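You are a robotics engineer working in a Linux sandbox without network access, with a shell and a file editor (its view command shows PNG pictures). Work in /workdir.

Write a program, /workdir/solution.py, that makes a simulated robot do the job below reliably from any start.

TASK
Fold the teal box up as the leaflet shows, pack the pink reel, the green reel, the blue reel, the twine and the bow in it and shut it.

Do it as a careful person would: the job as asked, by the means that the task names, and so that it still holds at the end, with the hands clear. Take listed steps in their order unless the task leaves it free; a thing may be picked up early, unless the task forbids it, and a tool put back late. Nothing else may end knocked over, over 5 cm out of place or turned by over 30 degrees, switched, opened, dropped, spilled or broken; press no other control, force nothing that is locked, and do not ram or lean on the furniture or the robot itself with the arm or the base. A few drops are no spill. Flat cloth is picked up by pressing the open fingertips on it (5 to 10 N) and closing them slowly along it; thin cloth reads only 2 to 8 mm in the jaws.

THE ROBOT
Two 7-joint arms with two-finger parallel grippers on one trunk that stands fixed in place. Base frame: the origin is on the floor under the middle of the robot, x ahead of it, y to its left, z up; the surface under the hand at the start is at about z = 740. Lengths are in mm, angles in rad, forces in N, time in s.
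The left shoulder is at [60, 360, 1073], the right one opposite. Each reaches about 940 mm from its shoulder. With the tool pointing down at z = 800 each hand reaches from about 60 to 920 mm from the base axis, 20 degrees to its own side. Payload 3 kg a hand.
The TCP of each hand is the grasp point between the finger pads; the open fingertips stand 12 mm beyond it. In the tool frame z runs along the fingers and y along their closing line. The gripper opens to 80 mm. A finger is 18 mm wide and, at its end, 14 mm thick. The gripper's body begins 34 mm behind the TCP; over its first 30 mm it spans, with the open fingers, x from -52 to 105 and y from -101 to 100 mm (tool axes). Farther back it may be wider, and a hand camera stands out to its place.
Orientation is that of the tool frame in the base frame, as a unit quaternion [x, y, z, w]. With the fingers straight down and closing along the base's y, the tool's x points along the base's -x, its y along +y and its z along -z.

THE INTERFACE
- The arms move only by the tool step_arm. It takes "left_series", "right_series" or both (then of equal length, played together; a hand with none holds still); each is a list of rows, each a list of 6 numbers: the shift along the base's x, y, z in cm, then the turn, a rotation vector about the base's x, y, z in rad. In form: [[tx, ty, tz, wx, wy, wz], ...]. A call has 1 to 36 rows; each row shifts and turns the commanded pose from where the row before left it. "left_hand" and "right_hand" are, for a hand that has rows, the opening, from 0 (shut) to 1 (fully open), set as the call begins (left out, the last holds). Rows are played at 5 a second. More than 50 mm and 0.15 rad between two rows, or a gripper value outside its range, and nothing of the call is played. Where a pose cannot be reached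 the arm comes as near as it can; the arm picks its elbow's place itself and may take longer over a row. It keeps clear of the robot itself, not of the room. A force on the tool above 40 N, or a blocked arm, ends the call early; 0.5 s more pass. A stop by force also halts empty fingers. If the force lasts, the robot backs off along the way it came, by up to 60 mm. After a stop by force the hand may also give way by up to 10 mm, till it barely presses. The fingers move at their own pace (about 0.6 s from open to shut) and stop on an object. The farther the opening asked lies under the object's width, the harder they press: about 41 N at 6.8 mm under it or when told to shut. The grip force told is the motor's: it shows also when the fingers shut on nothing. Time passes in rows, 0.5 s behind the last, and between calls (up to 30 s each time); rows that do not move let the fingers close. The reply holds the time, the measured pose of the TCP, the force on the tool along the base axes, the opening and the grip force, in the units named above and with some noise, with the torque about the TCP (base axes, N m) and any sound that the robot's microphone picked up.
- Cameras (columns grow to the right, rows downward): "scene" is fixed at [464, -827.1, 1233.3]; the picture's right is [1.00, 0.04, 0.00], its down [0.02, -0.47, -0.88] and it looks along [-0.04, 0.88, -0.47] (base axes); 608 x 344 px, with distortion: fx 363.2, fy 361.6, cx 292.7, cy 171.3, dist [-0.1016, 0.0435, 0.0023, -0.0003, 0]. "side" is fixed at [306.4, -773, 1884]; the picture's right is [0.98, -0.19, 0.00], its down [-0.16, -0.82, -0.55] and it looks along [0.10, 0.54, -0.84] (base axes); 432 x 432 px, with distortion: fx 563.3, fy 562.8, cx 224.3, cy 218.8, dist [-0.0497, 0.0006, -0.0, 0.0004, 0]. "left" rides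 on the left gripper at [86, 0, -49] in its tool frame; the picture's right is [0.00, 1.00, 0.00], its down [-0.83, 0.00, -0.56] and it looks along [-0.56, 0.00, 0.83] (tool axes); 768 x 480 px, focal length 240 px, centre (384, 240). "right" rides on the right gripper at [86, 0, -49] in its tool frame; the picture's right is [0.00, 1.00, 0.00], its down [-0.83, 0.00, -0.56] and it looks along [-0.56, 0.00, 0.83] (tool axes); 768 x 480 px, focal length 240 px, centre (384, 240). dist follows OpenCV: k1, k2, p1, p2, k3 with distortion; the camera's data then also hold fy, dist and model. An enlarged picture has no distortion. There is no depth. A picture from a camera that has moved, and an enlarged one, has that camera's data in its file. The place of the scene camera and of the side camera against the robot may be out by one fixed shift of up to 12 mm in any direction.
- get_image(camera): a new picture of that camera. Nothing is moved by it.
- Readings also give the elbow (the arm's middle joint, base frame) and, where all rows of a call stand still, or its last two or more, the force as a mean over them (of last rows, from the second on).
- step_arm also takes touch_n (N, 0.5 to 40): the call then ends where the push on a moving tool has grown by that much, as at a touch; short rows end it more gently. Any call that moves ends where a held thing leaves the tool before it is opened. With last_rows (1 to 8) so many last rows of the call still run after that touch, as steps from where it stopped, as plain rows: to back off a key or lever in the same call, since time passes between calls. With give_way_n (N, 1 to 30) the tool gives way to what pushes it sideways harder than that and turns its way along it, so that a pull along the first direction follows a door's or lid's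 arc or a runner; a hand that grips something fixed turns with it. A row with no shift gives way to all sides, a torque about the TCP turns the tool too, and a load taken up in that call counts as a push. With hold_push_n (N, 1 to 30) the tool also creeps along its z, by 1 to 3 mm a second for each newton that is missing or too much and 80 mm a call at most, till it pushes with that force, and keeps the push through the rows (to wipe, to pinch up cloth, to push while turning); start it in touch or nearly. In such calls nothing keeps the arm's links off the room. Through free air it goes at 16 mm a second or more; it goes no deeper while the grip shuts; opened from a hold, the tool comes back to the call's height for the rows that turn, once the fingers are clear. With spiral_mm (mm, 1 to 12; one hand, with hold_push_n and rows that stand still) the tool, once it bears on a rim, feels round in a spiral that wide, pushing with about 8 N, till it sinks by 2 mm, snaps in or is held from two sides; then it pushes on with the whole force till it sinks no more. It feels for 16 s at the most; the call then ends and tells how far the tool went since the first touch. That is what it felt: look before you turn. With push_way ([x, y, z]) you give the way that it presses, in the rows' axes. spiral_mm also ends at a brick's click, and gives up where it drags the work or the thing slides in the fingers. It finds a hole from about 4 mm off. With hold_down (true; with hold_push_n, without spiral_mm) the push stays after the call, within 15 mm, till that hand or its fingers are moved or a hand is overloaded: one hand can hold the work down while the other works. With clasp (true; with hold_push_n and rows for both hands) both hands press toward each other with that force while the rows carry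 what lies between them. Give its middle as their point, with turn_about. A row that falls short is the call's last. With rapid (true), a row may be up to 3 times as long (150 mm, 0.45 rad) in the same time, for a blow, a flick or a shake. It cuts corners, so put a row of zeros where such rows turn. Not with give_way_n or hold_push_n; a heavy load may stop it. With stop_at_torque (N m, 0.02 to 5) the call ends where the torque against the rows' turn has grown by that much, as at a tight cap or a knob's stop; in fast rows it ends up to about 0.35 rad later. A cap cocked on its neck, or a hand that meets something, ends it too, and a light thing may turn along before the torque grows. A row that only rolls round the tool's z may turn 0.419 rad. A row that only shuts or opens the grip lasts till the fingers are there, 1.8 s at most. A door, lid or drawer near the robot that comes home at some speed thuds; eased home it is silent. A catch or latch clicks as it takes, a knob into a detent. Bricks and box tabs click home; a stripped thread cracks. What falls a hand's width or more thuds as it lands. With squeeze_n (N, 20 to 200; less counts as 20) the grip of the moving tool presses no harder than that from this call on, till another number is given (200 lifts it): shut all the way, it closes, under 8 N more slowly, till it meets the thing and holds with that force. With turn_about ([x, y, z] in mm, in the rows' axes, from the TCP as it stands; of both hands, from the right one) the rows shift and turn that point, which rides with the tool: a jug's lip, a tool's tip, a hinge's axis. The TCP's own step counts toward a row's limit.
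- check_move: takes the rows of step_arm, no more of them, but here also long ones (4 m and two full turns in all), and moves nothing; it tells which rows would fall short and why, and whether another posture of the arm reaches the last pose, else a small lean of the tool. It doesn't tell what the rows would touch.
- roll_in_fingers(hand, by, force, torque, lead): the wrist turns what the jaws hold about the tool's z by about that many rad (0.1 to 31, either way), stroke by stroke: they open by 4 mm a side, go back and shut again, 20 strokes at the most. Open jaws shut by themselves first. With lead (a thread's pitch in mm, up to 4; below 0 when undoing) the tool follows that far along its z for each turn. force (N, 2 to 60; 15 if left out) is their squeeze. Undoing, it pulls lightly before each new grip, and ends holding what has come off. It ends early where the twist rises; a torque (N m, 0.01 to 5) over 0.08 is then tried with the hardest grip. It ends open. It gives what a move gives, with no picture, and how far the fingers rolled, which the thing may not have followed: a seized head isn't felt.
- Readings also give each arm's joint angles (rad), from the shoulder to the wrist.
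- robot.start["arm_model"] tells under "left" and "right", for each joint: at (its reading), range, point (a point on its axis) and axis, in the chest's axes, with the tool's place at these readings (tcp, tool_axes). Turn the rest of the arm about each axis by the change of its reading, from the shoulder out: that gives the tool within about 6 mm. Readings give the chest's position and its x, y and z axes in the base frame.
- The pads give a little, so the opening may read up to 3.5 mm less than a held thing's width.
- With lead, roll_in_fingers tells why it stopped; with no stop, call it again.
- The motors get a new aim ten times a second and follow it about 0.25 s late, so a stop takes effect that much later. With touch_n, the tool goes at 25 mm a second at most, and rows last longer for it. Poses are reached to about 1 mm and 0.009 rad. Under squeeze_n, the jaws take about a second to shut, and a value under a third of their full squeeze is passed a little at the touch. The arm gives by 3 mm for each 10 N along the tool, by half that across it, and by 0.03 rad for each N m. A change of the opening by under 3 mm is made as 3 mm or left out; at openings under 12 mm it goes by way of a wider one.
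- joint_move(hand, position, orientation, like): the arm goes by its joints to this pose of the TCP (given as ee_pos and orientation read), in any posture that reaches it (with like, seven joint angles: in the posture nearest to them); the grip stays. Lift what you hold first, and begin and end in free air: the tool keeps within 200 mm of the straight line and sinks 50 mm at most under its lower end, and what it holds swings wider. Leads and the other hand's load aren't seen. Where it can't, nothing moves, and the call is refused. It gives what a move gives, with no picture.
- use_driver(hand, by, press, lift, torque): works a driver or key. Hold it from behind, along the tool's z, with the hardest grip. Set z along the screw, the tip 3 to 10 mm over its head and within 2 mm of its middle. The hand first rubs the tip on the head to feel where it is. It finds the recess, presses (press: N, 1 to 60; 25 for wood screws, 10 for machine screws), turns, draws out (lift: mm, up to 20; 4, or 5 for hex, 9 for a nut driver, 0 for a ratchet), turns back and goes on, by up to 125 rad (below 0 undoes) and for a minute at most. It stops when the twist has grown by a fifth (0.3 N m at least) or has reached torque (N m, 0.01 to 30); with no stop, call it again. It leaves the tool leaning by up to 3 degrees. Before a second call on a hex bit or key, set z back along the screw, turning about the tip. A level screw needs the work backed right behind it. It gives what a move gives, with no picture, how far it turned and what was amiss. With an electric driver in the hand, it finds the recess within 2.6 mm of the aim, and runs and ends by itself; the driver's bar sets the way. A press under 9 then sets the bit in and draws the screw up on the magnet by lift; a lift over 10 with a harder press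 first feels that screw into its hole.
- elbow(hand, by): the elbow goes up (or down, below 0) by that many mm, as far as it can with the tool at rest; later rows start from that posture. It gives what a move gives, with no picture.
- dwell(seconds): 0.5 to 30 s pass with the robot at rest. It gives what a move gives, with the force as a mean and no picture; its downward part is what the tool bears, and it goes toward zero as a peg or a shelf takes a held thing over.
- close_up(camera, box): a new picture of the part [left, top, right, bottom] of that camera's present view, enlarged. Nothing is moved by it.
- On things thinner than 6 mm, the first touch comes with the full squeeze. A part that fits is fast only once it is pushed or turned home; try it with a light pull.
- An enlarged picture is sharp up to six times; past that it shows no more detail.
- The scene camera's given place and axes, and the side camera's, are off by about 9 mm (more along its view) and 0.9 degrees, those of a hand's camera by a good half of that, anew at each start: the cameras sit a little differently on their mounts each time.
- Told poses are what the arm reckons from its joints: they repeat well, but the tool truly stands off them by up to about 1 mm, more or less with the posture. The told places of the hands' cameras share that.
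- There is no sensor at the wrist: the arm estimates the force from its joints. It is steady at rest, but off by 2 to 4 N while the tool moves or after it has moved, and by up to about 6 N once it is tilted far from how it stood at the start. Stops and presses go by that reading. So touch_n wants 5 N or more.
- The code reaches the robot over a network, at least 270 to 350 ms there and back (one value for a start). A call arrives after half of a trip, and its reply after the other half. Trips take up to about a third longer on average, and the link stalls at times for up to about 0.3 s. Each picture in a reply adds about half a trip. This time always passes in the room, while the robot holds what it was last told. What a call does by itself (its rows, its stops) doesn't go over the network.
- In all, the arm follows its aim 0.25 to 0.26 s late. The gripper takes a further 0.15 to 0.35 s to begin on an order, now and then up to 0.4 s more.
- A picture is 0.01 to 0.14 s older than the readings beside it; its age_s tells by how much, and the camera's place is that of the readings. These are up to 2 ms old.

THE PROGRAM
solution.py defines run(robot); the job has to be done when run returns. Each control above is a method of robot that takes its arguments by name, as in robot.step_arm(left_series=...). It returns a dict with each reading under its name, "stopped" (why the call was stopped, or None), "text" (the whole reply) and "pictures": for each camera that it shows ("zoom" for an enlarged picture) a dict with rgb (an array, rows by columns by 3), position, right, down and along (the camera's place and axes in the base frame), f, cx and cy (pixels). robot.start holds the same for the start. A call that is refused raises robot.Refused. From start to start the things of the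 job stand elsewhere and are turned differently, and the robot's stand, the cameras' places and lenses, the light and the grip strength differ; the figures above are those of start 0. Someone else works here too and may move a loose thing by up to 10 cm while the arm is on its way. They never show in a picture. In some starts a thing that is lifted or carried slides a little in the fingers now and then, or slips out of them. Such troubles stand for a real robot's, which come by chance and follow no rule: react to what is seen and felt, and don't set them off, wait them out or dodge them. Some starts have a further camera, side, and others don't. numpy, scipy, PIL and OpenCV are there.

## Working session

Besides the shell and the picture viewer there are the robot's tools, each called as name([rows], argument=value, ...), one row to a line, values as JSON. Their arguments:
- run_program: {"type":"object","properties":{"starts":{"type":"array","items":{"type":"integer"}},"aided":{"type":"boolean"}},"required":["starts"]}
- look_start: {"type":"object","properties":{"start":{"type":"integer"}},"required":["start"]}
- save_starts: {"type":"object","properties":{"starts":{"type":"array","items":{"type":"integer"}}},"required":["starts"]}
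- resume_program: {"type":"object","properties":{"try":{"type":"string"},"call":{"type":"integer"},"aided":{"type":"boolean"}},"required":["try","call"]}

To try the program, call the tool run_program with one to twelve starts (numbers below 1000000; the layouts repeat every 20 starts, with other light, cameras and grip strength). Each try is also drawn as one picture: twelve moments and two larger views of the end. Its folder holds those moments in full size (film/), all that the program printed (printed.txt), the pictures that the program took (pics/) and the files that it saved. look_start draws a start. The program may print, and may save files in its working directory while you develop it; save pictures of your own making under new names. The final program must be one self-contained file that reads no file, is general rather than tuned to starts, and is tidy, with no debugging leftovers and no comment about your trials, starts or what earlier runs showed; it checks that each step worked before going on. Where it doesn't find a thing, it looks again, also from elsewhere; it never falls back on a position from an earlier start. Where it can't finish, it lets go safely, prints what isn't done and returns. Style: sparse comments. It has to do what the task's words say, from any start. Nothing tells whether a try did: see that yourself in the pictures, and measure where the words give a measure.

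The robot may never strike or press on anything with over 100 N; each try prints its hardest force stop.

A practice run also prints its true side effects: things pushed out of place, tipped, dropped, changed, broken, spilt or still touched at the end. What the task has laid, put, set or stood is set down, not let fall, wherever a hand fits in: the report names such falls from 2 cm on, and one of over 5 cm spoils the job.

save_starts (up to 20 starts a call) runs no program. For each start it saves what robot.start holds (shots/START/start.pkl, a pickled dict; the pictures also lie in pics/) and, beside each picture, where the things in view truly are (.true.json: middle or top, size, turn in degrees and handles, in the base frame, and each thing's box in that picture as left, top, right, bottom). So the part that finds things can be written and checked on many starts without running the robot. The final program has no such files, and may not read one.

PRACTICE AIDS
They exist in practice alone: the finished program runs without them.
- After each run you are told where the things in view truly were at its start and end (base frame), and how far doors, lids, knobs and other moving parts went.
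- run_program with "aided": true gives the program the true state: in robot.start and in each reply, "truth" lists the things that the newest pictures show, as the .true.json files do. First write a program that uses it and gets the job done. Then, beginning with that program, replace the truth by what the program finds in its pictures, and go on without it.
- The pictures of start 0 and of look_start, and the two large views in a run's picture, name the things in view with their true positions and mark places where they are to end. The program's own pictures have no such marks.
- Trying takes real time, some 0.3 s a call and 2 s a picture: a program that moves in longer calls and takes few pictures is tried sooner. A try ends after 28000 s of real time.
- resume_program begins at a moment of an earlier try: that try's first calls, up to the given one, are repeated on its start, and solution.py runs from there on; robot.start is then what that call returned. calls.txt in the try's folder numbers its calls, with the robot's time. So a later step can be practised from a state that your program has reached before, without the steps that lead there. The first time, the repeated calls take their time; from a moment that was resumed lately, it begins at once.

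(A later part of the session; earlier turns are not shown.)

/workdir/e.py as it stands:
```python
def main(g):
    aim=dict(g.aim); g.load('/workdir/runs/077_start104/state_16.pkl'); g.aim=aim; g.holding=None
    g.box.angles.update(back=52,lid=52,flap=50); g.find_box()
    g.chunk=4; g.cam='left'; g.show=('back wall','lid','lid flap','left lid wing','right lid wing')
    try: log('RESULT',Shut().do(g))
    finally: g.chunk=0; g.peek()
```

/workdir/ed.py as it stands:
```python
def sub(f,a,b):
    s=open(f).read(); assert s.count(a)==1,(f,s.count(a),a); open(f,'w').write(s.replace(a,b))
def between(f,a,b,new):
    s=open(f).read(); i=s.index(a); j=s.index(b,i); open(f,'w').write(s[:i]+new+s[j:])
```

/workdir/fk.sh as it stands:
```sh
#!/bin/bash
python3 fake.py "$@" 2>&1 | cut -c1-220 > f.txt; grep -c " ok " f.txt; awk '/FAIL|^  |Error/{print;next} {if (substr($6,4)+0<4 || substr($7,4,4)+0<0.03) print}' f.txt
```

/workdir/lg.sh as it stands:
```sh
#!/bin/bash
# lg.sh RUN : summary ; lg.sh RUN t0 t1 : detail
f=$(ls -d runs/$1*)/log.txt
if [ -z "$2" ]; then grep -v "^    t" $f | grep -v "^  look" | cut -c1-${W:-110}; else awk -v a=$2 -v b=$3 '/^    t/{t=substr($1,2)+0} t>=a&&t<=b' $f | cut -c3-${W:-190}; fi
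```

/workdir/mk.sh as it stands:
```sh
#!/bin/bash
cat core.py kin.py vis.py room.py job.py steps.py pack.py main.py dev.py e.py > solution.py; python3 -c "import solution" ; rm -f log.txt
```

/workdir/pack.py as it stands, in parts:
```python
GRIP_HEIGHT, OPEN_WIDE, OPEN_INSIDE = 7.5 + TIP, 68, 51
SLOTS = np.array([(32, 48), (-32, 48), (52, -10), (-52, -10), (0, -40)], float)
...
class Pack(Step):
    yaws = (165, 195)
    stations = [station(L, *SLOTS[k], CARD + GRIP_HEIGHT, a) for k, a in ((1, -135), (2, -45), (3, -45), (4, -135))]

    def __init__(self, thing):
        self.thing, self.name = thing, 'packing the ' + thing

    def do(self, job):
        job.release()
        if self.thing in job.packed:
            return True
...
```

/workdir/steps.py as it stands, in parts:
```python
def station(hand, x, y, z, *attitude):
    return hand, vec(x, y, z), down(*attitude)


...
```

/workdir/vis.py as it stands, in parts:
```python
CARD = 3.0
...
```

```bash
cd /workdir && cat > /tmp/p.py <<'EOF'
from ed import *
sub('pack.py',"""    stations = [station(L, *SLOTS[k], CARD + GRIP_HEIGHT, a) for k, a in ((1, -135), (2, -45), (3, -45), (4, -135))]""","""    stations = [station(L, *slot, CARD + GRIP_HEIGHT, a) for slot, a in zip(SLOTS, (-90, -90, -15, -15, -90))]""")
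EOF
cp /tmp/p.py p.py; python3 p.py; echo "def main(g): work(g,steps())" > e.py; ./mk.sh; cat t20.py; time ./fk.sh 0,1
```

```text
for f in ('core','kin','vis','room','job','steps','pack'): exec(open(f+'.py').read())
rng=np.random.default_rng(0)
P=[]
for k in range(5):
    s,a=choose_slot(P); print(s[:2],a,np.round(finger_room(s[None],a,OPEN_INSIDE,P),1)); P.append(s)
for drop in (0,1):
    gaps=[];fr=[];fail=0
    for trial in range(150):
        true=[];seen=[]; dk=rng.integers(5) if drop else -1
        try:
            for k in range(5):
                if k==dk:
                    while True:
                        p=vec(rng.uniform(-62,62),rng.uniform(-50,54),0)
                        if all(np.linalg.norm(p[:2]-q[:2])>44 for q in true): break
                else:
                    s,a=choose_slot(seen); e=rng.normal(0,1.2,2); p=s+vec(*e,0)+rng.normal(0,2.5)*vec(cosd(a),sind(a),0)
                    gaps.append(min([np.linalg.norm(p[:2]-q[:2])-44 for q in true]+[99])); fr.append(finger_room((s+vec(*e,0))[None],a,43,true)[0])
                true.append(p); seen.append(p+vec(*rng.normal(0,1.3,2),0))
        except Trouble: fail+=1
    print('drop',drop,'no room',fail,'gap pct',np.round(np.percentile(gaps,[0,1,5,25]),1),'finger pct',np.round(np.percentile(fr,[0,1,5,25]),1))
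34
57/0 ok t1454 h221 slides7 gap10@front_wall:turn_down/release lim0.00@near front ear:slide/stand_by['r1'] q2 0.42@front wall:turn_down/release
57/1 ok t1595 h267 slides6 gap9@front_wall:turn_down/release lim0.00@near front ear:slide/stand_by['r1'] q2 0.40@front wall:turn_down/release
79/1 ok t1653 h296 slides8 gap8@front_wall:turn_down/release lim0.00@near back ear:slide/look_over['r1'] q2 0.35@back wall:do/release
26/1 ok t1337 h205 slides2 gap1@far_side:look_over lim0.15@near back ear:do/come_down['r4'] q2 0.17@back wall:do/release
65/0 ok t1319 h179 slides4 gap8@front_wall:turn_down/release lim0.00@far front ear:slide/look_over['r1'] q2 0.14@back wall:do/release
65/1 ok t1395 h204 slides4 gap8@front_wall:turn_down/release lim0.00@far front ear:slide/look_over['r1'] q2 0.20@back wall:do/release
real	3m24.006s
user	5m43.977s
sys	0m39.466s
```

run_program(starts=[120,128,130,131,132,134,135,136,138], aided=true)

```text
start 120: the program ran to its end; ended at 1469 s after 665 calls; force stops 0; side effects: none; picture: runs/079_start120/film.png
truly, at the start (base frame, mm): teal box middle [425.0, -58.0, 741.0], turned -162.0 degrees; pink reel middle [356.0, 350.0, 757.0], turned -168.0 degrees; teal box inside top [425.0, -59.0, 743.0], turned -162.0 degrees; green reel middle [443.0, 326.0, 757.0], turned -168.0 degrees; blue reel middle [373.0, 268.0, 757.0], turned -168.0 degrees; twine middle [460.0, 243.0, 757.0], turned -168.0 degrees; bow middle [391.0, 186.0, 757.0], turned -168.0 degrees; box leaflet middle [735.0, 32.0, 873.0], turned -72.0 degrees; teal box left back ear middle [562.0, -123.0, 741.0], turned to 0.0 degrees (shut 90.0, open 0.0); teal box left side middle [529.0, -23.0, 741.0], turned to 0.0 degrees (shut 90.0, open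 0.0); yellow t-shirt middle [502.0, 609.0, 770.0], its own corners (two of the hem, then the upper outer ends) [[471.0, 596.0, 751.0], [496.0, 592.0, 741.0], [561.0, 524.0, 741.0], [478.0, 709.0, 742.0]], the middle of its top edge [547.0, 626.0, 742.0], 22% lying open; teal box left lid wing middle [585.0, -224.0, 741.0], turned to 0.0 degrees (shut 90.0, open 0.0); teal box left front ear middle [495.0, 79.0, 741.0], turned to -0.0 degrees (shut 90.0, open 0.0); gift wrap work board middle [412.0, 276.0, 744.0], turned -168.0 degrees; teal box back wall middle [458.0, -158.0, 741.0], turned to -0.0 degrees (shut 90.0, open 0.0); teal box lid middle [489.0, -253.0, 741.0], turned to 0.0 degrees (shut 90.0, open 0.0)
truly, at the end (base frame, mm): teal box middle [522.0, -112.0, 741.0], turned -175.0 degrees; pink reel middle [492.0, -164.0, 752.0], turned -168.0 degrees; teal box inside top [522.0, -113.0, 743.0], turned -175.0 degrees; green reel middle [557.0, -160.0, 752.0], turned -167.0 degrees; blue reel middle [468.0, -105.0, 752.0], turned -168.0 degrees; twine middle [573.0, -96.0, 752.0], turned -168.0 degrees; bow middle [520.0, -72.0, 752.0], turned -167.0 degrees; teal box wall top middle [515.0, -34.0, 789.0], turned to 90.4 degrees (shut 90.0, open 0.0); teal box lid middle [523.0, -119.0, 786.0], turned to 94.5 degrees (shut 90.0, open 0.0); teal box inner wall middle [515.0, -37.0, 765.0], turned to 88.7 degrees (shut 90.0, open 0.0); teal box front wall middle [515.0, -30.0, 765.0], turned to 89.4 degrees (shut 90.0, open 0.0); teal box lid flap middle [516.0, -42.0, 764.0], turned to 85.2 degrees (shut 90.0, open 0.0); teal box right lid wing middle [441.0, -124.0, 768.0], turned to 92.3 degrees (shut 90.0, open 0.0); teal box right side middle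 [436.0, -120.0, 765.0], turned to 89.5 degrees (shut 90.0, open 0.0); teal box left front ear middle [572.0, -28.0, 765.0], turned to 89.6 degrees (shut 90.0, open 0.0); teal box left lid wing middle [603.0, -109.0, 768.0], turned to 94.0 degrees (shut 90.0, open 0.0)
truly, parts that move: teal box left back ear turns from 90 (shut) to 0 (open) degrees: 0 at the start, -67.7 to 170.8 on the way, 89.4 at the end; teal box left side turns from 90 (shut) to 0 (open) degrees: 0 at the start, 0 to 158.7 on the way, 89.5 at the end; teal box left lid wing turns from 90 (shut) to 0 (open) degrees: 0 at the start, 0 to 172 on the way, 94 at the end; teal box left front ear turns from 90 (shut) to 0 (open) degrees: -0 at the start, -67.8 to 171.6 on the way, 89.6 at the end; teal box back wall turns from 90 (shut) to 0 (open) degrees: -0 at the start, -0.4 to 90.6 on the way, 87.4 at the end; teal box lid turns from 90 (shut) to 0 (open) degrees: 0 at the start, 0 to 94.5 on the way, 94.5 at the end; teal box right back ear turns from 90 (shut) to 0 (open) degrees: 0 at the start, -69.6 to 172 on the way, 89.4 at the end; teal box right lid wing turns from 90 (shut) to 0 (open) degrees: 0 at the start, 0 to 171.9 on the way, 92.3 at the end
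DONE t1469

start 128: the program ran to its end; ended at 1531 s after 682 calls; force stops 1, the hardest at 40 N; side effects: none; picture: runs/079_start128/film.png
truly, at the start (base frame, mm): teal box middle [421.0, -28.0, 741.0], turned -175.0 degrees; pink reel middle [501.0, 297.0, 757.0], turned 95.0 degrees; teal box inside top [421.0, -29.0, 743.0], turned -175.0 degrees; green reel middle [466.0, 214.0, 757.0], turned 95.0 degrees; blue reel middle [417.0, 290.0, 757.0], turned 95.0 degrees; twine middle [383.0, 206.0, 757.0], turned 95.0 degrees; bow middle [334.0, 282.0, 757.0], turned 95.0 degrees; teal box left front ear middle [521.0, 88.0, 741.0], turned to -0.0 degrees (shut 90.0, open 0.0); teal box left side middle [530.0, -19.0, 741.0], turned to 0.0 degrees (shut 90.0, open 0.0); teal box front wall middle [412.0, 77.0, 741.0], turned to -0.0 degrees (shut 90.0, open 0.0); teal box wall top middle [410.0, 104.0, 741.0], turned to -0.0 degrees (shut 90.0, open 0.0); teal box inner wall middle [407.0, 130.0, 741.0], turned to 0.0 degrees (shut 90.0, open 0.0); teal box left back ear middle [539.0, -123.0, 741.0], turned to 0.0 degrees (shut 90.0, open 0.0); teal box back wall middle [429.0, -133.0, 741.0], turned to -0.0 degrees (shut 90.0, open 0.0); teal box right front ear middle [302.0, 70.0, 741.0], turned to -0.0 degrees (shut 90.0, open 0.0); teal box right side middle [311.0, -37.0, 741.0], turned to 0.0 degrees (shut 90.0, open 0.0)
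truly, at the end (base frame, mm): teal box middle [487.0, 69.0, 741.0], turned -179.0 degrees; pink reel middle [456.0, 21.0, 752.0], turned 125.0 degrees; teal box inside top [487.0, 67.0, 743.0], turned -179.0 degrees; green reel middle [520.0, 19.0, 752.0], turned 119.0 degrees; blue reel middle [433.0, 78.0, 752.0], turned 96.0 degrees; twine middle [540.0, 80.0, 752.0], turned 96.0 degrees; bow middle [486.0, 111.0, 752.0], turned 96.0 degrees; teal box wall top middle [485.0, 148.0, 789.0], turned to 89.1 degrees (shut 90.0, open 0.0); teal box right front ear middle [427.0, 146.0, 765.0], turned to 89.6 degrees (shut 90.0, open 0.0); teal box lid middle [487.0, 62.0, 787.0], turned to 94.0 degrees (shut 90.0, open 0.0); teal box lid flap middle [485.0, 139.0, 766.0], turned to 85.7 degrees (shut 90.0, open 0.0); teal box inner wall middle [485.0, 144.0, 765.0], turned to 90.0 degrees (shut 90.0, open 0.0); teal box front wall middle [485.0, 151.0, 765.0], turned to 89.4 degrees (shut 90.0, open 0.0); teal box right lid wing middle [406.0, 63.0, 769.0], turned to 93.0 degrees (shut 90.0, open 0.0); teal box right side middle [400.0, 67.0, 765.0], turned to 89.4 degrees (shut 90.0, open 0.0); teal box left front ear middle [542.0, 149.0, 765.0], turned to 89.6 degrees (shut 90.0, open 0.0)
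truly, parts that move: teal box left front ear turns from 90 (shut) to 0 (open) degrees: -0 at the start, -65.8 to 171.6 on the way, 89.6 at the end; teal box left side turns from 90 (shut) to 0 (open) degrees: 0 at the start, 0 to 158 on the way, 89.2 at the end; teal box front wall turns from 90 (shut) to 0 (open) degrees: -0 at the start, -0 to 90.7 on the way, 89.4 at the end; teal box wall top turns from 90 (shut) to 0 (open) degrees: -0 at the start, -0 to 98.4 on the way, 89.1 at the end; teal box inner wall turns from 90 (shut) to 0 (open) degrees: 0 at the start, -1.2 to 104.6 on the way, 90 at the end; teal box left back ear turns from 90 (shut) to 0 (open) degrees: 0 at the start, -65.7 to 171.3 on the way, 89.4 at the end; teal box back wall turns from 90 (shut) to 0 (open) degrees: -0 at the start, -1.6 to 90.6 on the way, 87.4 at the end; teal box right front ear turns from 90 (shut) to 0 (open) degrees: -0 at the start, -74.2 to 171.3 on the way, 89.6 at the end
Looking again: a hand met more force than it should
DONE t1531

start 130: the program ran to its end; ended at 1608 s after 748 calls; force stops 1, the hardest at 40 N; side effects: none; picture: runs/079_start130/film.png
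truly, at the start (base frame, mm): teal box middle [490.0, -217.0, 741.0], turned 161.0 degrees; pink reel middle [460.0, 268.0, 757.0], turned -143.0 degrees; teal box inside top [490.0, -218.0, 743.0], turned 161.0 degrees; green reel middle [549.0, 283.0, 757.0], turned -143.0 degrees; blue reel middle [510.0, 201.0, 757.0], turned -143.0 degrees; twine middle [599.0, 216.0, 757.0], turned -143.0 degrees; bow middle [561.0, 134.0, 757.0], turned -143.0 degrees; teal box left side middle [595.0, -252.0, 741.0], turned to 0.0 degrees (shut 90.0, open 0.0); gift wrap work board middle [542.0, 225.0, 744.0], turned -143.0 degrees; teal box left front ear middle [629.0, -150.0, 741.0], turned to -0.0 degrees (shut 90.0, open 0.0); teal box left back ear middle [561.0, -351.0, 741.0], turned to 0.0 degrees (shut 90.0, open 0.0); box leaflet middle [868.0, -169.0, 873.0], turned -107.0 degrees; teal box front wall middle [524.0, -117.0, 741.0], turned to -0.0 degrees (shut 90.0, open 0.0); teal box back wall middle [457.0, -317.0, 741.0], turned to -0.0 degrees (shut 90.0, open 0.0); yellow t-shirt middle [601.0, 509.0, 770.0], its own corners (two of the hem, then the upper outer ends) [[571.0, 497.0, 751.0], [596.0, 492.0, 741.0], [661.0, 424.0, 741.0], [578.0, 610.0, 742.0]], the middle of its top edge [647.0, 527.0, 742.0], 22% lying open; teal box wall top middle [532.0, -91.0, 741.0], turned to -0.0 degrees (shut 90.0, open 0.0)
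truly, at the end (base frame, mm): teal box middle [521.0, -75.0, 741.0], turned 180.0 degrees; pink reel middle [488.0, -119.0, 752.0], turned 171.0 degrees; teal box inside top [521.0, -77.0, 743.0], turned 180.0 degrees; green reel middle [553.0, -125.0, 752.0], turned -142.0 degrees; blue reel middle [468.0, -69.0, 752.0], turned -144.0 degrees; twine middle [572.0, -66.0, 752.0], turned -142.0 degrees; bow middle [520.0, -36.0, 752.0], turned -137.0 degrees; teal box lid flap middle [521.0, -242.0, 925.0], turned to 51.1 degrees (shut 90.0, open 0.0); teal box left lid wing middle [602.0, -209.0, 847.0], turned to 95.1 degrees (shut 90.0, open 0.0); teal box lid middle [521.0, -225.0, 837.0], turned to 37.9 degrees (shut 90.0, open 0.0); teal box right lid wing middle [440.0, -209.0, 847.0], turned to 93.7 degrees (shut 90.0, open 0.0); teal box left back ear middle [582.0, -152.0, 765.0], turned to 92.2 degrees (shut 90.0, open 0.0); teal box back wall middle [521.0, -177.0, 754.0], turned to 31.0 degrees (shut 90.0, open 0.0); teal box right back ear middle [461.0, -152.0, 765.0], turned to 93.5 degrees (shut 90.0, open 0.0); gift wrap work board middle [542.0, 225.0, 744.0], turned -143.0 degrees; teal box left side middle [608.0, -75.0, 765.0], turned to 89.2 degrees (shut 90.0, open 0.0)
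truly, parts that move: teal box left side turns from 90 (shut) to 0 (open) degrees: 0 at the start, 0 to 159 on the way, 89.2 at the end; teal box left front ear turns from 90 (shut) to 0 (open) degrees: -0 at the start, -70.3 to 170.9 on the way, 89.6 at the end; teal box left back ear turns from 90 (shut) to 0 (open) degrees: 0 at the start, -70.2 to 169.8 on the way, 92.2 at the end; teal box front wall turns from 90 (shut) to 0 (open) degrees: -0 at the start, -0 to 90.7 on the way, 89.4 at the end; teal box back wall turns from 90 (shut) to 0 (open) degrees: -0 at the start, -1.2 to 46.5 on the way, 31 at the end; teal box wall top turns from 90 (shut) to 0 (open) degrees: -0 at the start, -0 to 98.3 on the way, 89.1 at the end; teal box right side turns from 90 (shut) to 0 (open) degrees: 0 at the start, 0 to 158.7 on the way, 89.2 at the end; teal box right back ear turns from 90 (shut) to 0 (open) degrees: 0 at the start, -70 to 172 on the way, 93.5 at the end
Looking again: the box is not where it was
Looking again: the box was not found
Looking again: the box was not found
Looking again: the box was not found
TROUBLE the box was not found t1607 ['    ~~~~~~~~~~~~~^^', '    old=s.box.pose.copy(); r=super().find_box(); s.note(f"  find v{s.n-1} moved{f1(s.box.pose-old)}"); return r', '  File "solution.py", line 846, in find_box']

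start 131: the program ran to its end; ended at 1435 s after 647 calls; force stops 1, the hardest at 40 N; side effects: none; picture: runs/079_start131/film.png
truly, at the start (base frame, mm): teal box middle [590.0, -225.0, 741.0], turned 178.0 degrees; pink reel middle [423.0, 232.0, 757.0], turned -162.0 degrees; teal box inside top [590.0, -226.0, 743.0], turned 178.0 degrees; green reel middle [512.0, 216.0, 757.0], turned -162.0 degrees; blue reel middle [449.0, 152.0, 757.0], turned -162.0 degrees; twine middle [538.0, 136.0, 757.0], turned -162.0 degrees; bow middle [475.0, 72.0, 757.0], turned -162.0 degrees; teal box right front ear middle [484.0, -114.0, 741.0], turned to -0.0 degrees (shut 90.0, open 0.0); teal box front wall middle [593.0, -119.0, 741.0], turned to -0.0 degrees (shut 90.0, open 0.0); teal box right side middle [480.0, -221.0, 741.0], turned to 0.0 degrees (shut 90.0, open 0.0); teal box wall top middle [594.0, -92.0, 741.0], turned to -0.0 degrees (shut 90.0, open 0.0); teal box inner wall middle [595.0, -66.0, 741.0], turned to 0.0 degrees (shut 90.0, open 0.0); teal box right back ear middle [478.0, -326.0, 741.0], turned to 0.0 degrees (shut 90.0, open 0.0); teal box left front ear middle [704.0, -120.0, 741.0], turned to -0.0 degrees (shut 90.0, open 0.0); teal box back wall middle [587.0, -330.0, 741.0], turned to -0.0 degrees (shut 90.0, open 0.0); teal box left side middle [701.0, -228.0, 741.0], turned to 0.0 degrees (shut 90.0, open 0.0)
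truly, at the end (base frame, mm): teal box middle [516.0, -107.0, 741.0], turned -174.0 degrees; pink reel middle [489.0, -158.0, 752.0], turned 168.0 degrees; teal box inside top [516.0, -109.0, 743.0], turned -174.0 degrees; green reel middle [553.0, -153.0, 752.0], turned -162.0 degrees; blue reel middle [463.0, -102.0, 752.0], turned -162.0 degrees; twine middle [567.0, -90.0, 752.0], turned -162.0 degrees; bow middle [512.0, -68.0, 752.0], turned -162.0 degrees; teal box wall top middle [507.0, -29.0, 789.0], turned to 86.0 degrees (shut 90.0, open 0.0); teal box right front ear middle [450.0, -35.0, 765.0], turned to 89.6 degrees (shut 90.0, open 0.0); teal box lid middle [516.0, -114.0, 787.0], turned to 94.0 degrees (shut 90.0, open 0.0); teal box inner wall middle [508.0, -33.0, 766.0], turned to 93.2 degrees (shut 90.0, open 0.0); teal box lid flap middle [508.0, -37.0, 766.0], turned to 85.6 degrees (shut 90.0, open 0.0); teal box front wall middle [507.0, -26.0, 765.0], turned to 89.4 degrees (shut 90.0, open 0.0); teal box right lid wing middle [435.0, -120.0, 768.0], turned to 93.0 degrees (shut 90.0, open 0.0); teal box right side middle [429.0, -116.0, 765.0], turned to 89.4 degrees (shut 90.0, open 0.0); teal box left front ear middle [564.0, -23.0, 765.0], turned to 89.6 degrees (shut 90.0, open 0.0)
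truly, parts that move: teal box right front ear turns from 90 (shut) to 0 (open) degrees: -0 at the start, -63 to 169.5 on the way, 89.6 at the end; teal box front wall turns from 90 (shut) to 0 (open) degrees: -0 at the start, -0 to 90.8 on the way, 89.4 at the end; teal box right side turns from 90 (shut) to 0 (open) degrees: 0 at the start, 0 to 157 on the way, 89.4 at the end; teal box wall top turns from 90 (shut) to 0 (open) degrees: -0 at the start, -0 to 98.5 on the way, 86 at the end; teal box inner wall turns from 90 (shut) to 0 (open) degrees: 0 at the start, -0.1 to 105 on the way, 93.2 at the end; teal box right back ear turns from 90 (shut) to 0 (open) degrees: 0 at the start, -63 to 170 on the way, 89.5 at the end; teal box left front ear turns from 90 (shut) to 0 (open) degrees: -0 at the start, -59.3 to 171.1 on the way, 89.6 at the end; teal box back wall turns from 90 (shut) to 0 (open) degrees: -0 at the start, -1.6 to 90.6 on the way, 87.4 at the end
Looking again: a hand met more force than it should
DONE t1435

start 132: the program ran to its end; ended at 1567 s after 706 calls; force stops 0; side effects: none; picture: runs/079_start132/film.png
truly, at the start (base frame, mm): teal box middle [465.0, -273.0, 741.0], turned -168.0 degrees; pink reel middle [545.0, 33.0, 757.0], turned -50.0 degrees; teal box inside top [466.0, -275.0, 743.0], turned -168.0 degrees; green reel middle [527.0, 121.0, 757.0], turned -50.0 degrees; blue reel middle [610.0, 86.0, 757.0], turned -50.0 degrees; twine middle [592.0, 175.0, 757.0], turned -50.0 degrees; bow middle [675.0, 140.0, 757.0], turned -50.0 degrees; gift wrap work board middle [585.0, 117.0, 744.0], turned -50.0 degrees; teal box left front ear middle [550.0, -145.0, 741.0], turned to -0.0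 degrees (shut 90.0, open 0.0); teal box left side middle [573.0, -250.0, 741.0], turned to 0.0 degrees (shut 90.0, open 0.0); box leaflet middle [773.0, -290.0, 873.0], turned -97.0 degrees; teal box front wall middle [443.0, -170.0, 741.0], turned to -0.0 degrees (shut 90.0, open 0.0); teal box wall top middle [437.0, -144.0, 741.0], turned to -0.0 degrees (shut 90.0, open 0.0); teal box inner wall middle [432.0, -118.0, 741.0], turned to 0.0 degrees (shut 90.0, open 0.0); teal box left back ear middle [595.0, -352.0, 741.0], turned to 0.0 degrees (shut 90.0, open 0.0); teal box back wall middle [488.0, -376.0, 741.0], turned to -0.0 degrees (shut 90.0, open 0.0)
truly, at the end (base frame, mm): teal box middle [539.0, -142.0, 741.0], turned -179.0 degrees; pink reel middle [508.0, -190.0, 752.0], turned -51.0 degrees; teal box inside top [539.0, -144.0, 743.0], turned -179.0 degrees; green reel middle [572.0, -191.0, 752.0], turned -51.0 degrees; blue reel middle [488.0, -132.0, 752.0], turned -50.0 degrees; twine middle [591.0, -130.0, 752.0], turned -51.0 degrees; bow middle [540.0, -101.0, 752.0], turned -50.0 degrees; teal box wall top middle [538.0, -63.0, 788.0], turned to 93.0 degrees (shut 90.0, open 0.0); teal box right front ear middle [481.0, -64.0, 765.0], turned to 89.6 degrees (shut 90.0, open 0.0); teal box lid middle [539.0, -149.0, 786.0], turned to 94.7 degrees (shut 90.0, open 0.0); teal box front wall middle [538.0, -60.0, 765.0], turned to 89.4 degrees (shut 90.0, open 0.0); teal box inner wall middle [538.0, -67.0, 765.0], turned to 86.2 degrees (shut 90.0, open 0.0); teal box lid flap middle [538.0, -72.0, 764.0], turned to 84.9 degrees (shut 90.0, open 0.0); teal box right lid wing middle [458.0, -148.0, 767.0], turned to 92.8 degrees (shut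 90.0, open 0.0); teal box right side middle [452.0, -143.0, 765.0], turned to 89.6 degrees (shut 90.0, open 0.0); teal box left front ear middle [595.0, -63.0, 765.0], turned to 89.6 degrees (shut 90.0, open 0.0)
truly, parts that move: teal box left front ear turns from 90 (shut) to 0 (open) degrees: -0 at the start, -70 to 171.9 on the way, 89.6 at the end; teal box left side turns from 90 (shut) to 0 (open) degrees: 0 at the start, 0 to 159 on the way, 89.6 at the end; teal box front wall turns from 90 (shut) to 0 (open) degrees: -0 at the start, -0 to 90.8 on the way, 89.4 at the end; teal box wall top turns from 90 (shut) to 0 (open) degrees: -0 at the start, -0 to 98.2 on the way, 93 at the end; teal box inner wall turns from 90 (shut) to 0 (open) degrees: 0 at the start, 0 to 107 on the way, 86.2 at the end; teal box left back ear turns from 90 (shut) to 0 (open) degrees: 0 at the start, -70 to 170.6 on the way, 89.4 at the end; teal box back wall turns from 90 (shut) to 0 (open) degrees: -0 at the start, -1.5 to 90.6 on the way, 87.5 at the end; teal box right front ear turns from 90 (shut) to 0 (open) degrees: -0 at the start, -68.6 to 169.6 on the way, 89.6 at the end
DONE t1567

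start 134: the program ran to its end; ended at 1659 s after 735 calls; force stops 3, the hardest at 44 N; side effects: rb box lid is still touched; picture: runs/079_start134/film.png
truly, at the start (base frame, mm): teal box middle [537.0, -229.0, 741.0], turned 143.0 degrees; pink reel middle [498.0, 235.0, 757.0], turned 119.0 degrees; teal box inside top [536.0, -230.0, 743.0], turned 143.0 degrees; green reel middle [500.0, 144.0, 757.0], turned 119.0 degrees; blue reel middle [425.0, 194.0, 757.0], turned 119.0 degrees; twine middle [426.0, 104.0, 757.0], turned 119.0 degrees; bow middle [351.0, 154.0, 757.0], turned 119.0 degrees; gift wrap work board middle [444.0, 159.0, 744.0], turned 119.0 degrees; teal box front wall middle [600.0, -145.0, 741.0], turned to -0.0 degrees (shut 90.0, open 0.0); teal box left side middle [625.0, -296.0, 741.0], turned to 0.0 degrees (shut 90.0, open 0.0); teal box left front ear middle [689.0, -210.0, 741.0], turned to -0.0 degrees (shut 90.0, open 0.0); teal box wall top middle [617.0, -124.0, 741.0], turned to -0.0 degrees (shut 90.0, open 0.0); teal box inner wall middle [633.0, -103.0, 741.0], turned to 0.0 degrees (shut 90.0, open 0.0); box leaflet middle [838.0, -81.0, 873.0], turned -75.0 degrees; teal box back wall middle [473.0, -313.0, 741.0], turned to -0.0 degrees (shut 90.0, open 0.0); teal box right side middle [449.0, -163.0, 741.0], turned to 0.0 degrees (shut 90.0, open 0.0)
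truly, at the end (base frame, mm): teal box middle [550.0, -7.0, 741.0], turned 179.0 degrees; pink reel middle [513.0, -27.0, 752.0], turned 100.0 degrees; teal box inside top [550.0, -9.0, 743.0], turned 179.0 degrees; green reel middle [581.0, -33.0, 752.0], turned 152.0 degrees; blue reel middle [494.0, 12.0, 752.0], turned 124.0 degrees; twine middle [603.0, 6.0, 752.0], turned 114.0 degrees; bow middle [549.0, 30.0, 752.0], turned 118.0 degrees; teal box lid flap middle [548.0, -104.0, 916.0], turned to 57.9 degrees (shut 90.0, open 0.0); teal box lid middle [548.0, -127.0, 831.0], turned to 78.9 degrees (shut 90.0, open 0.0); teal box left lid wing middle [629.0, -110.0, 832.0], turned to 95.2 degrees (shut 90.0, open 0.0); teal box right lid wing middle [468.0, -108.0, 832.0], turned to 93.8 degrees (shut 90.0, open 0.0); teal box wall top middle [551.0, 72.0, 789.0], turned to 90.0 degrees (shut 90.0, open 0.0); teal box front wall middle [551.0, 75.0, 765.0], turned to 89.4 degrees (shut 90.0, open 0.0); teal box inner wall middle [551.0, 68.0, 765.0], turned to 89.2 degrees (shut 90.0, open 0.0); teal box left front ear middle [609.0, 71.0, 765.0], turned to 89.6 degrees (shut 90.0, open 0.0); teal box right front ear middle [493.0, 72.0, 765.0], turned to 89.6 degrees (shut 90.0, open 0.0)
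truly, parts that move: teal box front wall turns from 90 (shut) to 0 (open) degrees: -0 at the start, -0 to 90.8 on the way, 89.4 at the end; teal box left side turns from 90 (shut) to 0 (open) degrees: 0 at the start, 0 to 157.8 on the way, 89.2 at the end; teal box left front ear turns from 90 (shut) to 0 (open) degrees: -0 at the start, -64.9 to 169.4 on the way, 89.6 at the end; teal box wall top turns from 90 (shut) to 0 (open) degrees: -0 at the start, -0 to 98.3 on the way, 90 at the end; teal box inner wall turns from 90 (shut) to 0 (open) degrees: 0 at the start, -1.3 to 106.5 on the way, 89.2 at the end; teal box back wall turns from 90 (shut) to 0 (open) degrees: -0 at the start, -1.1 to 46 on the way, 17.2 at the end; teal box right side turns from 90 (shut) to 0 (open) degrees: 0 at the start, 0 to 158.7 on the way, 89.2 at the end; teal box right back ear turns from 90 (shut) to 0 (open) degrees: 0 at the start, -69.1 to 172 on the way, 93.9 at the end
Looking again: the box is not where it was
Looking again: a hand met more force than it should
Looking again: the box is not where it was
Looking again: a hand met more force than it should
TROUBLE a hand met more force than it should t1659 ['  File "solution.py", line 1671, in move', '  File "solution.py", line 170, in move', '  File "solution.py", line 149, in stop']

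start 135: the program ran to its end; ended at 1553 s after 712 calls; force stops 0; side effects: none; picture: runs/079_start135/film.png
truly, at the start (base frame, mm): teal box middle [523.0, -173.0, 741.0], turned 173.0 degrees; pink reel middle [703.0, 173.0, 757.0], turned 52.0 degrees; teal box inside top [523.0, -175.0, 743.0], turned 173.0 degrees; green reel middle [621.0, 135.0, 757.0], turned 52.0 degrees; blue reel middle [637.0, 224.0, 757.0], turned 52.0 degrees; twine middle [554.0, 187.0, 757.0], turned 52.0 degrees; bow middle [570.0, 276.0, 757.0], turned 52.0 degrees; teal box left side middle [633.0, -186.0, 741.0], turned to 0.0 degrees (shut 90.0, open 0.0); teal box left front ear middle [646.0, -80.0, 741.0], turned to -0.0 degrees (shut 90.0, open 0.0); teal box front wall middle [536.0, -68.0, 741.0], turned to -0.0 degrees (shut 90.0, open 0.0); teal box wall top middle [540.0, -42.0, 741.0], turned to -0.0 degrees (shut 90.0, open 0.0); teal box inner wall middle [543.0, -15.0, 741.0], turned to 0.0 degrees (shut 90.0, open 0.0); teal box left back ear middle [620.0, -290.0, 741.0], turned to 0.0 degrees (shut 90.0, open 0.0); teal box back wall middle [510.0, -277.0, 741.0], turned to -0.0 degrees (shut 90.0, open 0.0); teal box right side middle [414.0, -159.0, 741.0], turned to -0.0 degrees (shut 90.0, open 0.0); teal box right front ear middle [427.0, -53.0, 741.0], turned to -0.0 degrees (shut 90.0, open 0.0)
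truly, at the end (base frame, mm): teal box middle [561.0, -41.0, 741.0], turned -179.0 degrees; pink reel middle [529.0, -92.0, 752.0], turned 53.0 degrees; teal box inside top [561.0, -43.0, 743.0], turned -179.0 degrees; green reel middle [594.0, -91.0, 752.0], turned 52.0 degrees; blue reel middle [509.0, -32.0, 752.0], turned 52.0 degrees; twine middle [612.0, -29.0, 752.0], turned 52.0 degrees; bow middle [560.0, -1.0, 752.0], turned 53.0 degrees; teal box wall top middle [559.0, 37.0, 789.0], turned to 83.2 degrees (shut 90.0, open 0.0); teal box right front ear middle [501.0, 36.0, 765.0], turned to 89.6 degrees (shut 90.0, open 0.0); teal box lid middle [561.0, -48.0, 786.0], turned to 94.2 degrees (shut 90.0, open 0.0); teal box inner wall middle [559.0, 34.0, 766.0], turned to 95.9 degrees (shut 90.0, open 0.0); teal box front wall middle [559.0, 41.0, 765.0], turned to 89.4 degrees (shut 90.0, open 0.0); teal box lid flap middle [559.0, 29.0, 765.0], turned to 85.5 degrees (shut 90.0, open 0.0); teal box right lid wing middle [480.0, -48.0, 768.0], turned to 92.8 degrees (shut 90.0, open 0.0); teal box right side middle [474.0, -43.0, 765.0], turned to 89.5 degrees (shut 90.0, open 0.0); teal box left front ear middle [616.0, 39.0, 765.0], turned to 89.6 degrees (shut 90.0, open 0.0)
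truly, parts that move: teal box left side turns from 90 (shut) to 0 (open) degrees: 0 at the start, 0 to 156.1 on the way, 88.8 at the end; teal box left front ear turns from 90 (shut) to 0 (open) degrees: -0 at the start, -59.5 to 169.3 on the way, 89.6 at the end; teal box front wall turns from 90 (shut) to 0 (open) degrees: -0 at the start, -0 to 90.8 on the way, 89.4 at the end; teal box wall top turns from 90 (shut) to 0 (open) degrees: -0 at the start, -0 to 98.3 on the way, 83.2 at the end; teal box inner wall turns from 90 (shut) to 0 (open) degrees: 0 at the start, -1.2 to 106.9 on the way, 95.9 at the end; teal box left back ear turns from 90 (shut) to 0 (open) degrees: 0 at the start, -59.5 to 170.2 on the way, 89.6 at the end; teal box back wall turns from 90 (shut) to 0 (open) degrees: -0 at the start, -1.1 to 90.6 on the way, 87.4 at the end; teal box right side turns from 90 (shut) to 0 (open) degrees: -0 at the start, -0 to 158.7 on the way, 89.5 at the end
DONE t1553

start 136: the program ran to its end; ended at 1581 s after 740 calls; force stops 1, the hardest at 44 N; side effects: none; picture: runs/079_start136/film.png
truly, at the start (base frame, mm): teal box middle [442.0, -223.0, 741.0], turned 179.0 degrees; pink reel middle [466.0, 34.0, 757.0], turned -77.0 degrees; teal box inside top [442.0, -225.0, 743.0], turned 179.0 degrees; green reel middle [489.0, 121.0, 757.0], turned -77.0 degrees; blue reel middle [548.0, 53.0, 757.0], turned -77.0 degrees; twine middle [571.0, 141.0, 757.0], turned -77.0 degrees; bow middle [630.0, 72.0, 757.0], turned -77.0 degrees; gift wrap work board middle [539.0, 92.0, 744.0], turned -77.0 degrees; box leaflet middle [752.0, -292.0, 873.0], turned -90.0 degrees; teal box left back ear middle [550.0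, -330.0, 741.0], turned to 0.0 degrees (shut 90.0, open 0.0); teal box left side middle [552.0, -225.0, 741.0], turned to 0.0 degrees (shut 90.0, open 0.0); teal box back wall middle [440.0, -328.0, 741.0], turned to -0.0 degrees (shut 90.0, open 0.0); yellow t-shirt middle [552.0, 459.0, 770.0], its own corners (two of the hem, then the upper outer ends) [[521.0, 446.0, 751.0], [546.0, 442.0, 741.0], [611.0, 374.0, 741.0], [528.0, 559.0, 742.0]], the middle of its top edge [597.0, 476.0, 742.0], 22% lying open; teal box left lid wing middle [538.0, -433.0, 741.0], turned to 0.0 degrees (shut 90.0, open 0.0); teal box lid middle [438.0, -428.0, 741.0], turned to 0.0 degrees (shut 90.0, open 0.0); teal box left front ear middle [555.0, -118.0, 741.0], turned to -0.0 degrees (shut 90.0, open 0.0)
truly, at the end (base frame, mm): teal box middle [516.0, -132.0, 741.0], turned -174.0 degrees; pink reel middle [488.0, -185.0, 752.0], turned -47.0 degrees; teal box inside top [516.0, -133.0, 743.0], turned -174.0 degrees; green reel middle [555.0, -177.0, 752.0], turned -47.0 degrees; blue reel middle [462.0, -125.0, 752.0], turned -76.0 degrees; twine middle [568.0, -115.0, 752.0], turned -77.0 degrees; bow middle [513.0, -93.0, 752.0], turned -77.0 degrees; teal box wall top middle [508.0, -53.0, 788.0], turned to 90.8 degrees (shut 90.0, open 0.0); teal box right front ear middle [450.0, -60.0, 765.0], turned to 89.6 degrees (shut 90.0, open 0.0); teal box lid middle [517.0, -139.0, 787.0], turned to 94.0 degrees (shut 90.0, open 0.0); teal box lid flap middle [508.0, -62.0, 766.0], turned to 85.7 degrees (shut 90.0, open 0.0); teal box inner wall middle [508.0, -57.0, 765.0], turned to 88.3 degrees (shut 90.0, open 0.0); teal box front wall middle [507.0, -50.0, 765.0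], turned to 89.4 degrees (shut 90.0, open 0.0); teal box right lid wing middle [436.0, -145.0, 769.0], turned to 92.8 degrees (shut 90.0, open 0.0); teal box right side middle [430.0, -141.0, 765.0], turned to 89.4 degrees (shut 90.0, open 0.0); teal box left front ear middle [565.0, -47.0, 765.0], turned to 89.6 degrees (shut 90.0, open 0.0)
truly, parts that move: teal box left back ear turns from 90 (shut) to 0 (open) degrees: 0 at the start, -70.2 to 171.6 on the way, 89.4 at the end; teal box left side turns from 90 (shut) to 0 (open) degrees: 0 at the start, 0 to 159 on the way, 89.9 at the end; teal box back wall turns from 90 (shut) to 0 (open) degrees: -0 at the start, -1.7 to 90.7 on the way, 87.4 at the end; teal box left lid wing turns from 90 (shut) to 0 (open) degrees: 0 at the start, 0 to 172 on the way, 93.9 at the end; teal box lid turns from 90 (shut) to 0 (open) degrees: 0 at the start, 0 to 94 on the way, 94 at the end; teal box left front ear turns from 90 (shut) to 0 (open) degrees: -0 at the start, -70.2 to 169.8 on the way, 89.6 at the end; teal box right back ear turns from 90 (shut) to 0 (open) degrees: 0 at the start, -70.7 to 171.6 on the way, 89.4 at the end; teal box front wall turns from 90 (shut) to 0 (open) degrees: -0 at the start, -0 to 90.8 on the way, 89.4 at the end
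DONE t1580

start 138: the program ran to its end; ended at 1500 s after 683 calls; force stops 0; side effects: none; picture: runs/079_start138/film.png
truly, at the start (base frame, mm): teal box middle [565.0, -206.0, 741.0], turned -171.0 degrees; pink reel middle [714.0, 194.0, 757.0], turned 122.0 degrees; teal box inside top [565.0, -208.0, 743.0], turned -171.0 degrees; green reel middle [722.0, 104.0, 757.0], turned 122.0 degrees; blue reel middle [643.0, 149.0, 757.0], turned 122.0 degrees; twine middle [651.0, 59.0, 757.0], turned 122.0 degrees; bow middle [572.0, 104.0, 757.0], turned 122.0 degrees; box leaflet middle [822.0, -312.0, 873.0], turned -86.0 degrees; yellow t-shirt middle [601.0, 459.0, 770.0], its own corners (two of the hem, then the upper outer ends) [[571.0, 447.0, 751.0], [596.0, 442.0, 741.0], [661.0, 374.0, 741.0], [578.0, 560.0, 742.0]], the middle of its top edge [647.0, 477.0, 742.0], 22% lying open; teal box left back ear middle [689.0, -293.0, 741.0], turned to 0.0 degrees (shut 90.0, open 0.0); teal box back wall middle [580.0, -310.0, 741.0], turned to -0.0 degrees (shut 90.0, open 0.0); teal box left side middle [673.0, -190.0, 741.0], turned to 0.0 degrees (shut 90.0, open 0.0); teal box left lid wing middle [695.0, -397.0, 741.0], turned to 0.0 degrees (shut 90.0, open 0.0); teal box lid middle [595.0, -409.0, 741.0], turned to 0.0 degrees (shut 90.0, open 0.0); teal box right back ear middle [472.0, -326.0, 741.0], turned to 0.0 degrees (shut 90.0, open 0.0); teal box right side middle [456.0, -223.0, 741.0], turned to 0.0 degrees (shut 90.0, open 0.0)
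truly, at the end (base frame, mm): teal box middle [537.0, -142.0, 741.0], turned -178.0 degrees; pink reel middle [507.0, -194.0, 752.0], turned 138.0 degrees; teal box inside top [537.0, -144.0, 743.0], turned -178.0 degrees; green reel middle [571.0, -190.0, 752.0], turned 123.0 degrees; blue reel middle [486.0, -134.0, 752.0], turned 140.0 degrees; twine middle [588.0, -129.0, 752.0], turned 123.0 degrees; bow middle [536.0, -103.0, 752.0], turned 123.0 degrees; teal box wall top middle [534.0, -64.0, 789.0], turned to 82.4 degrees (shut 90.0, open 0.0); teal box lid middle [537.0, -149.0, 787.0], turned to 93.6 degrees (shut 90.0, open 0.0); teal box right front ear middle [477.0, -66.0, 765.0], turned to 89.6 degrees (shut 90.0, open 0.0); teal box lid flap middle [535.0, -72.0, 767.0], turned to 86.0 degrees (shut 90.0, open 0.0); teal box inner wall middle [534.0, -68.0, 766.0], turned to 96.7 degrees (shut 90.0, open 0.0); teal box front wall middle [534.0, -61.0, 765.0], turned to 89.4 degrees (shut 90.0, open 0.0); teal box right lid wing middle [456.0, -149.0, 769.0], turned to 92.7 degrees (shut 90.0, open 0.0); teal box right side middle [450.0, -145.0, 765.0], turned to 89.3 degrees (shut 90.0, open 0.0); teal box left front ear middle [592.0, -62.0, 765.0], turned to 89.6 degrees (shut 90.0, open 0.0)
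truly, parts that move: teal box left back ear turns from 90 (shut) to 0 (open) degrees: 0 at the start, -68.8 to 172 on the way, 89.6 at the end; teal box back wall turns from 90 (shut) to 0 (open) degrees: -0 at the start, -1.7 to 90.6 on the way, 87.4 at the end; teal box left side turns from 90 (shut) to 0 (open) degrees: 0 at the start, 0 to 158.9 on the way, 88.8 at the end; teal box left lid wing turns from 90 (shut) to 0 (open) degrees: 0 at the start, 0 to 172 on the way, 94.2 at the end; teal box lid turns from 90 (shut) to 0 (open) degrees: 0 at the start, 0 to 93.6 on the way, 93.6 at the end; teal box right back ear turns from 90 (shut) to 0 (open) degrees: 0 at the start, -58.4 to 170.5 on the way, 89.6 at the end; teal box right side turns from 90 (shut) to 0 (open) degrees: 0 at the start, 0 to 155.7 on the way, 89.3 at the end; teal box right front ear turns from 90 (shut) to 0 (open) degrees: -0 at the start, -58.5 to 165.9 on the way, 89.6 at the end
DONE t1500
```

```bash
cd /workdir
./lg.sh 079_start130 | tail -22; ./lg.sh 079_start134 | tail -32
```

```text
STEP 6 the near back ear t602 [476.3,-219.3,179.4]
 SLIDE [476.3,-219.3,179.4] [532.0,-110.0,180.0]
  find v32 moved[58.2,108.5,0.9] err[0.7,1.3,0.2] be+=-35/-35 s+=89/89 fe+=90/93 top=82/81 be-=93/93 inner=97/
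 SLID [532.3,-110.4,180.2]
STEP 7 the flap t717 [532.0,-108.2,180.0]
STEP 8 the far wing t784 [533.1,-108.3,180.3]
 SLIDE [533.1,-108.3,180.3] [524.0,-180.0,180.0]
  find v41 moved[-8.6,-71.9,-0.2] err[0.3,0.9,0.0] s+=89/88 be+=94/94 top=82/80 fe+=90/93 inner=97/97 front=89
 SLID [522.7,-179.9,180.0]
STEP 9 the near wing t930 [525.4,-181.0,179.2]
STEP 10 the back wall t1002 [524.0,-178.0,180.4]
STEP 11 packing the pink reel t1068 [519.6,-178.6,179.9]
STEP 12 packing the green reel t1134 [518.7,-181.5,180.1]
STEP 13 packing the blue reel t1199 [518.9,-181.3,180.0]
STEP 14 packing the twine t1263 [518.6,-181.1,180.1]
STEP 15 packing the bow t1326 [518.9,-181.2,180.0]
STEP 16 shutting the lid t1384 [519.0,-181.3,180.1]
! t1438 the box is not where it was @do/look/look
! t1491 the box was not found @recover/recover/find_box
! t1532 the box was not found @recover/recover/find_box
! t1569 the box was not found @recover/recover/find_box
! END the box was not found
 SLIDE [536.4,-229.0,142.7] [492.0,-240.0,180.0]
  find v8 moved[-35.3,-8.3,30.3] err[0.2,0.5,0.1]
 SLID [500.7,-237.5,173.1]
STEP 1 the far side t215 [500.1,-236.3,172.6]
STEP 2 the near front ear t292 [498.7,-235.7,171.8]
STEP 3 the far front ear t346 [497.7,-236.7,172.0]
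STEP 4 the front wall t376 [497.9,-236.5,172.1]
STEP 5 the far back ear t558 [498.4,-236.3,171.9]
STEP 6 the near back ear t610 [496.5,-236.7,172.0]
 SLIDE [496.5,-236.7,172.0] [548.0,-100.0,180.0]
  find v34 moved[49.1,132.1,7.9] err[-0.4,1.1,-0.1] be+=-35/-34 s+=89/88 fe+=90/94 top=82/80 be-=92/91
 SLID [547.4,-102.1,179.9]
STEP 7 the flap t722 [546.4,-101.1,179.7]
STEP 8 the far wing t789 [548.1,-101.4,180.0]
STEP 9 the near wing t863 [547.1,-101.6,179.3]
STEP 10 the back wall t933 [546.1,-99.7,180.4]
STEP 11 packing the pink reel t998 [542.6,-101.0,179.8]
STEP 12 packing the green reel t1061 [543.9,-100.3,179.8]
STEP 13 packing the blue reel t1119 [543.9,-100.4,179.8]
STEP 14 packing the twine t1178 [543.8,-100.6,179.8]
STEP 15 packing the bow t1236 [543.8,-100.6,179.8]
STEP 16 shutting the lid t1294 [543.8,-100.7,179.8]
! t1346 the box is not where it was @do/look/look
  find v74 moved[7.9,93.1,0.9] err[0.0,0.5,0.1] flap=51/50 w+=94/93 lid=38/11 w-=95/96 be+=94/94 fe+=90/94 top
! t1434 a hand met more force than it should @do/swing/go
  find v78 moved[-4.6,-9.8,89.9] err[6.7,-4.9,89.3] flap=69/50 w+=94/93 lid=75/11 be+=94/94 fe+=90/94 w-=95/96
 SLIDE [545.1,-13.7,269.3] [548.0,-30.0,180.0]
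! t1485 the box is not where it was @make_room/slide/slide
  find v81 moved[5.1,6.8,-89.5] err[-0.2,-0.1,-0.2] flap=69/50 w+=94/93 lid=75/19 be+=94/94 fe+=90/94 w-=95/95
! t1572 a hand met more force than it should @do/swing/go
  find v85 moved[-0.1,-1.5,-0.0] err[0.1,0.1,0.3] flap=61/50 w+=94/93 lid=75/27 be+=94/94 fe+=90/94 w-=95/93 t
! END a hand met more force than it should
```

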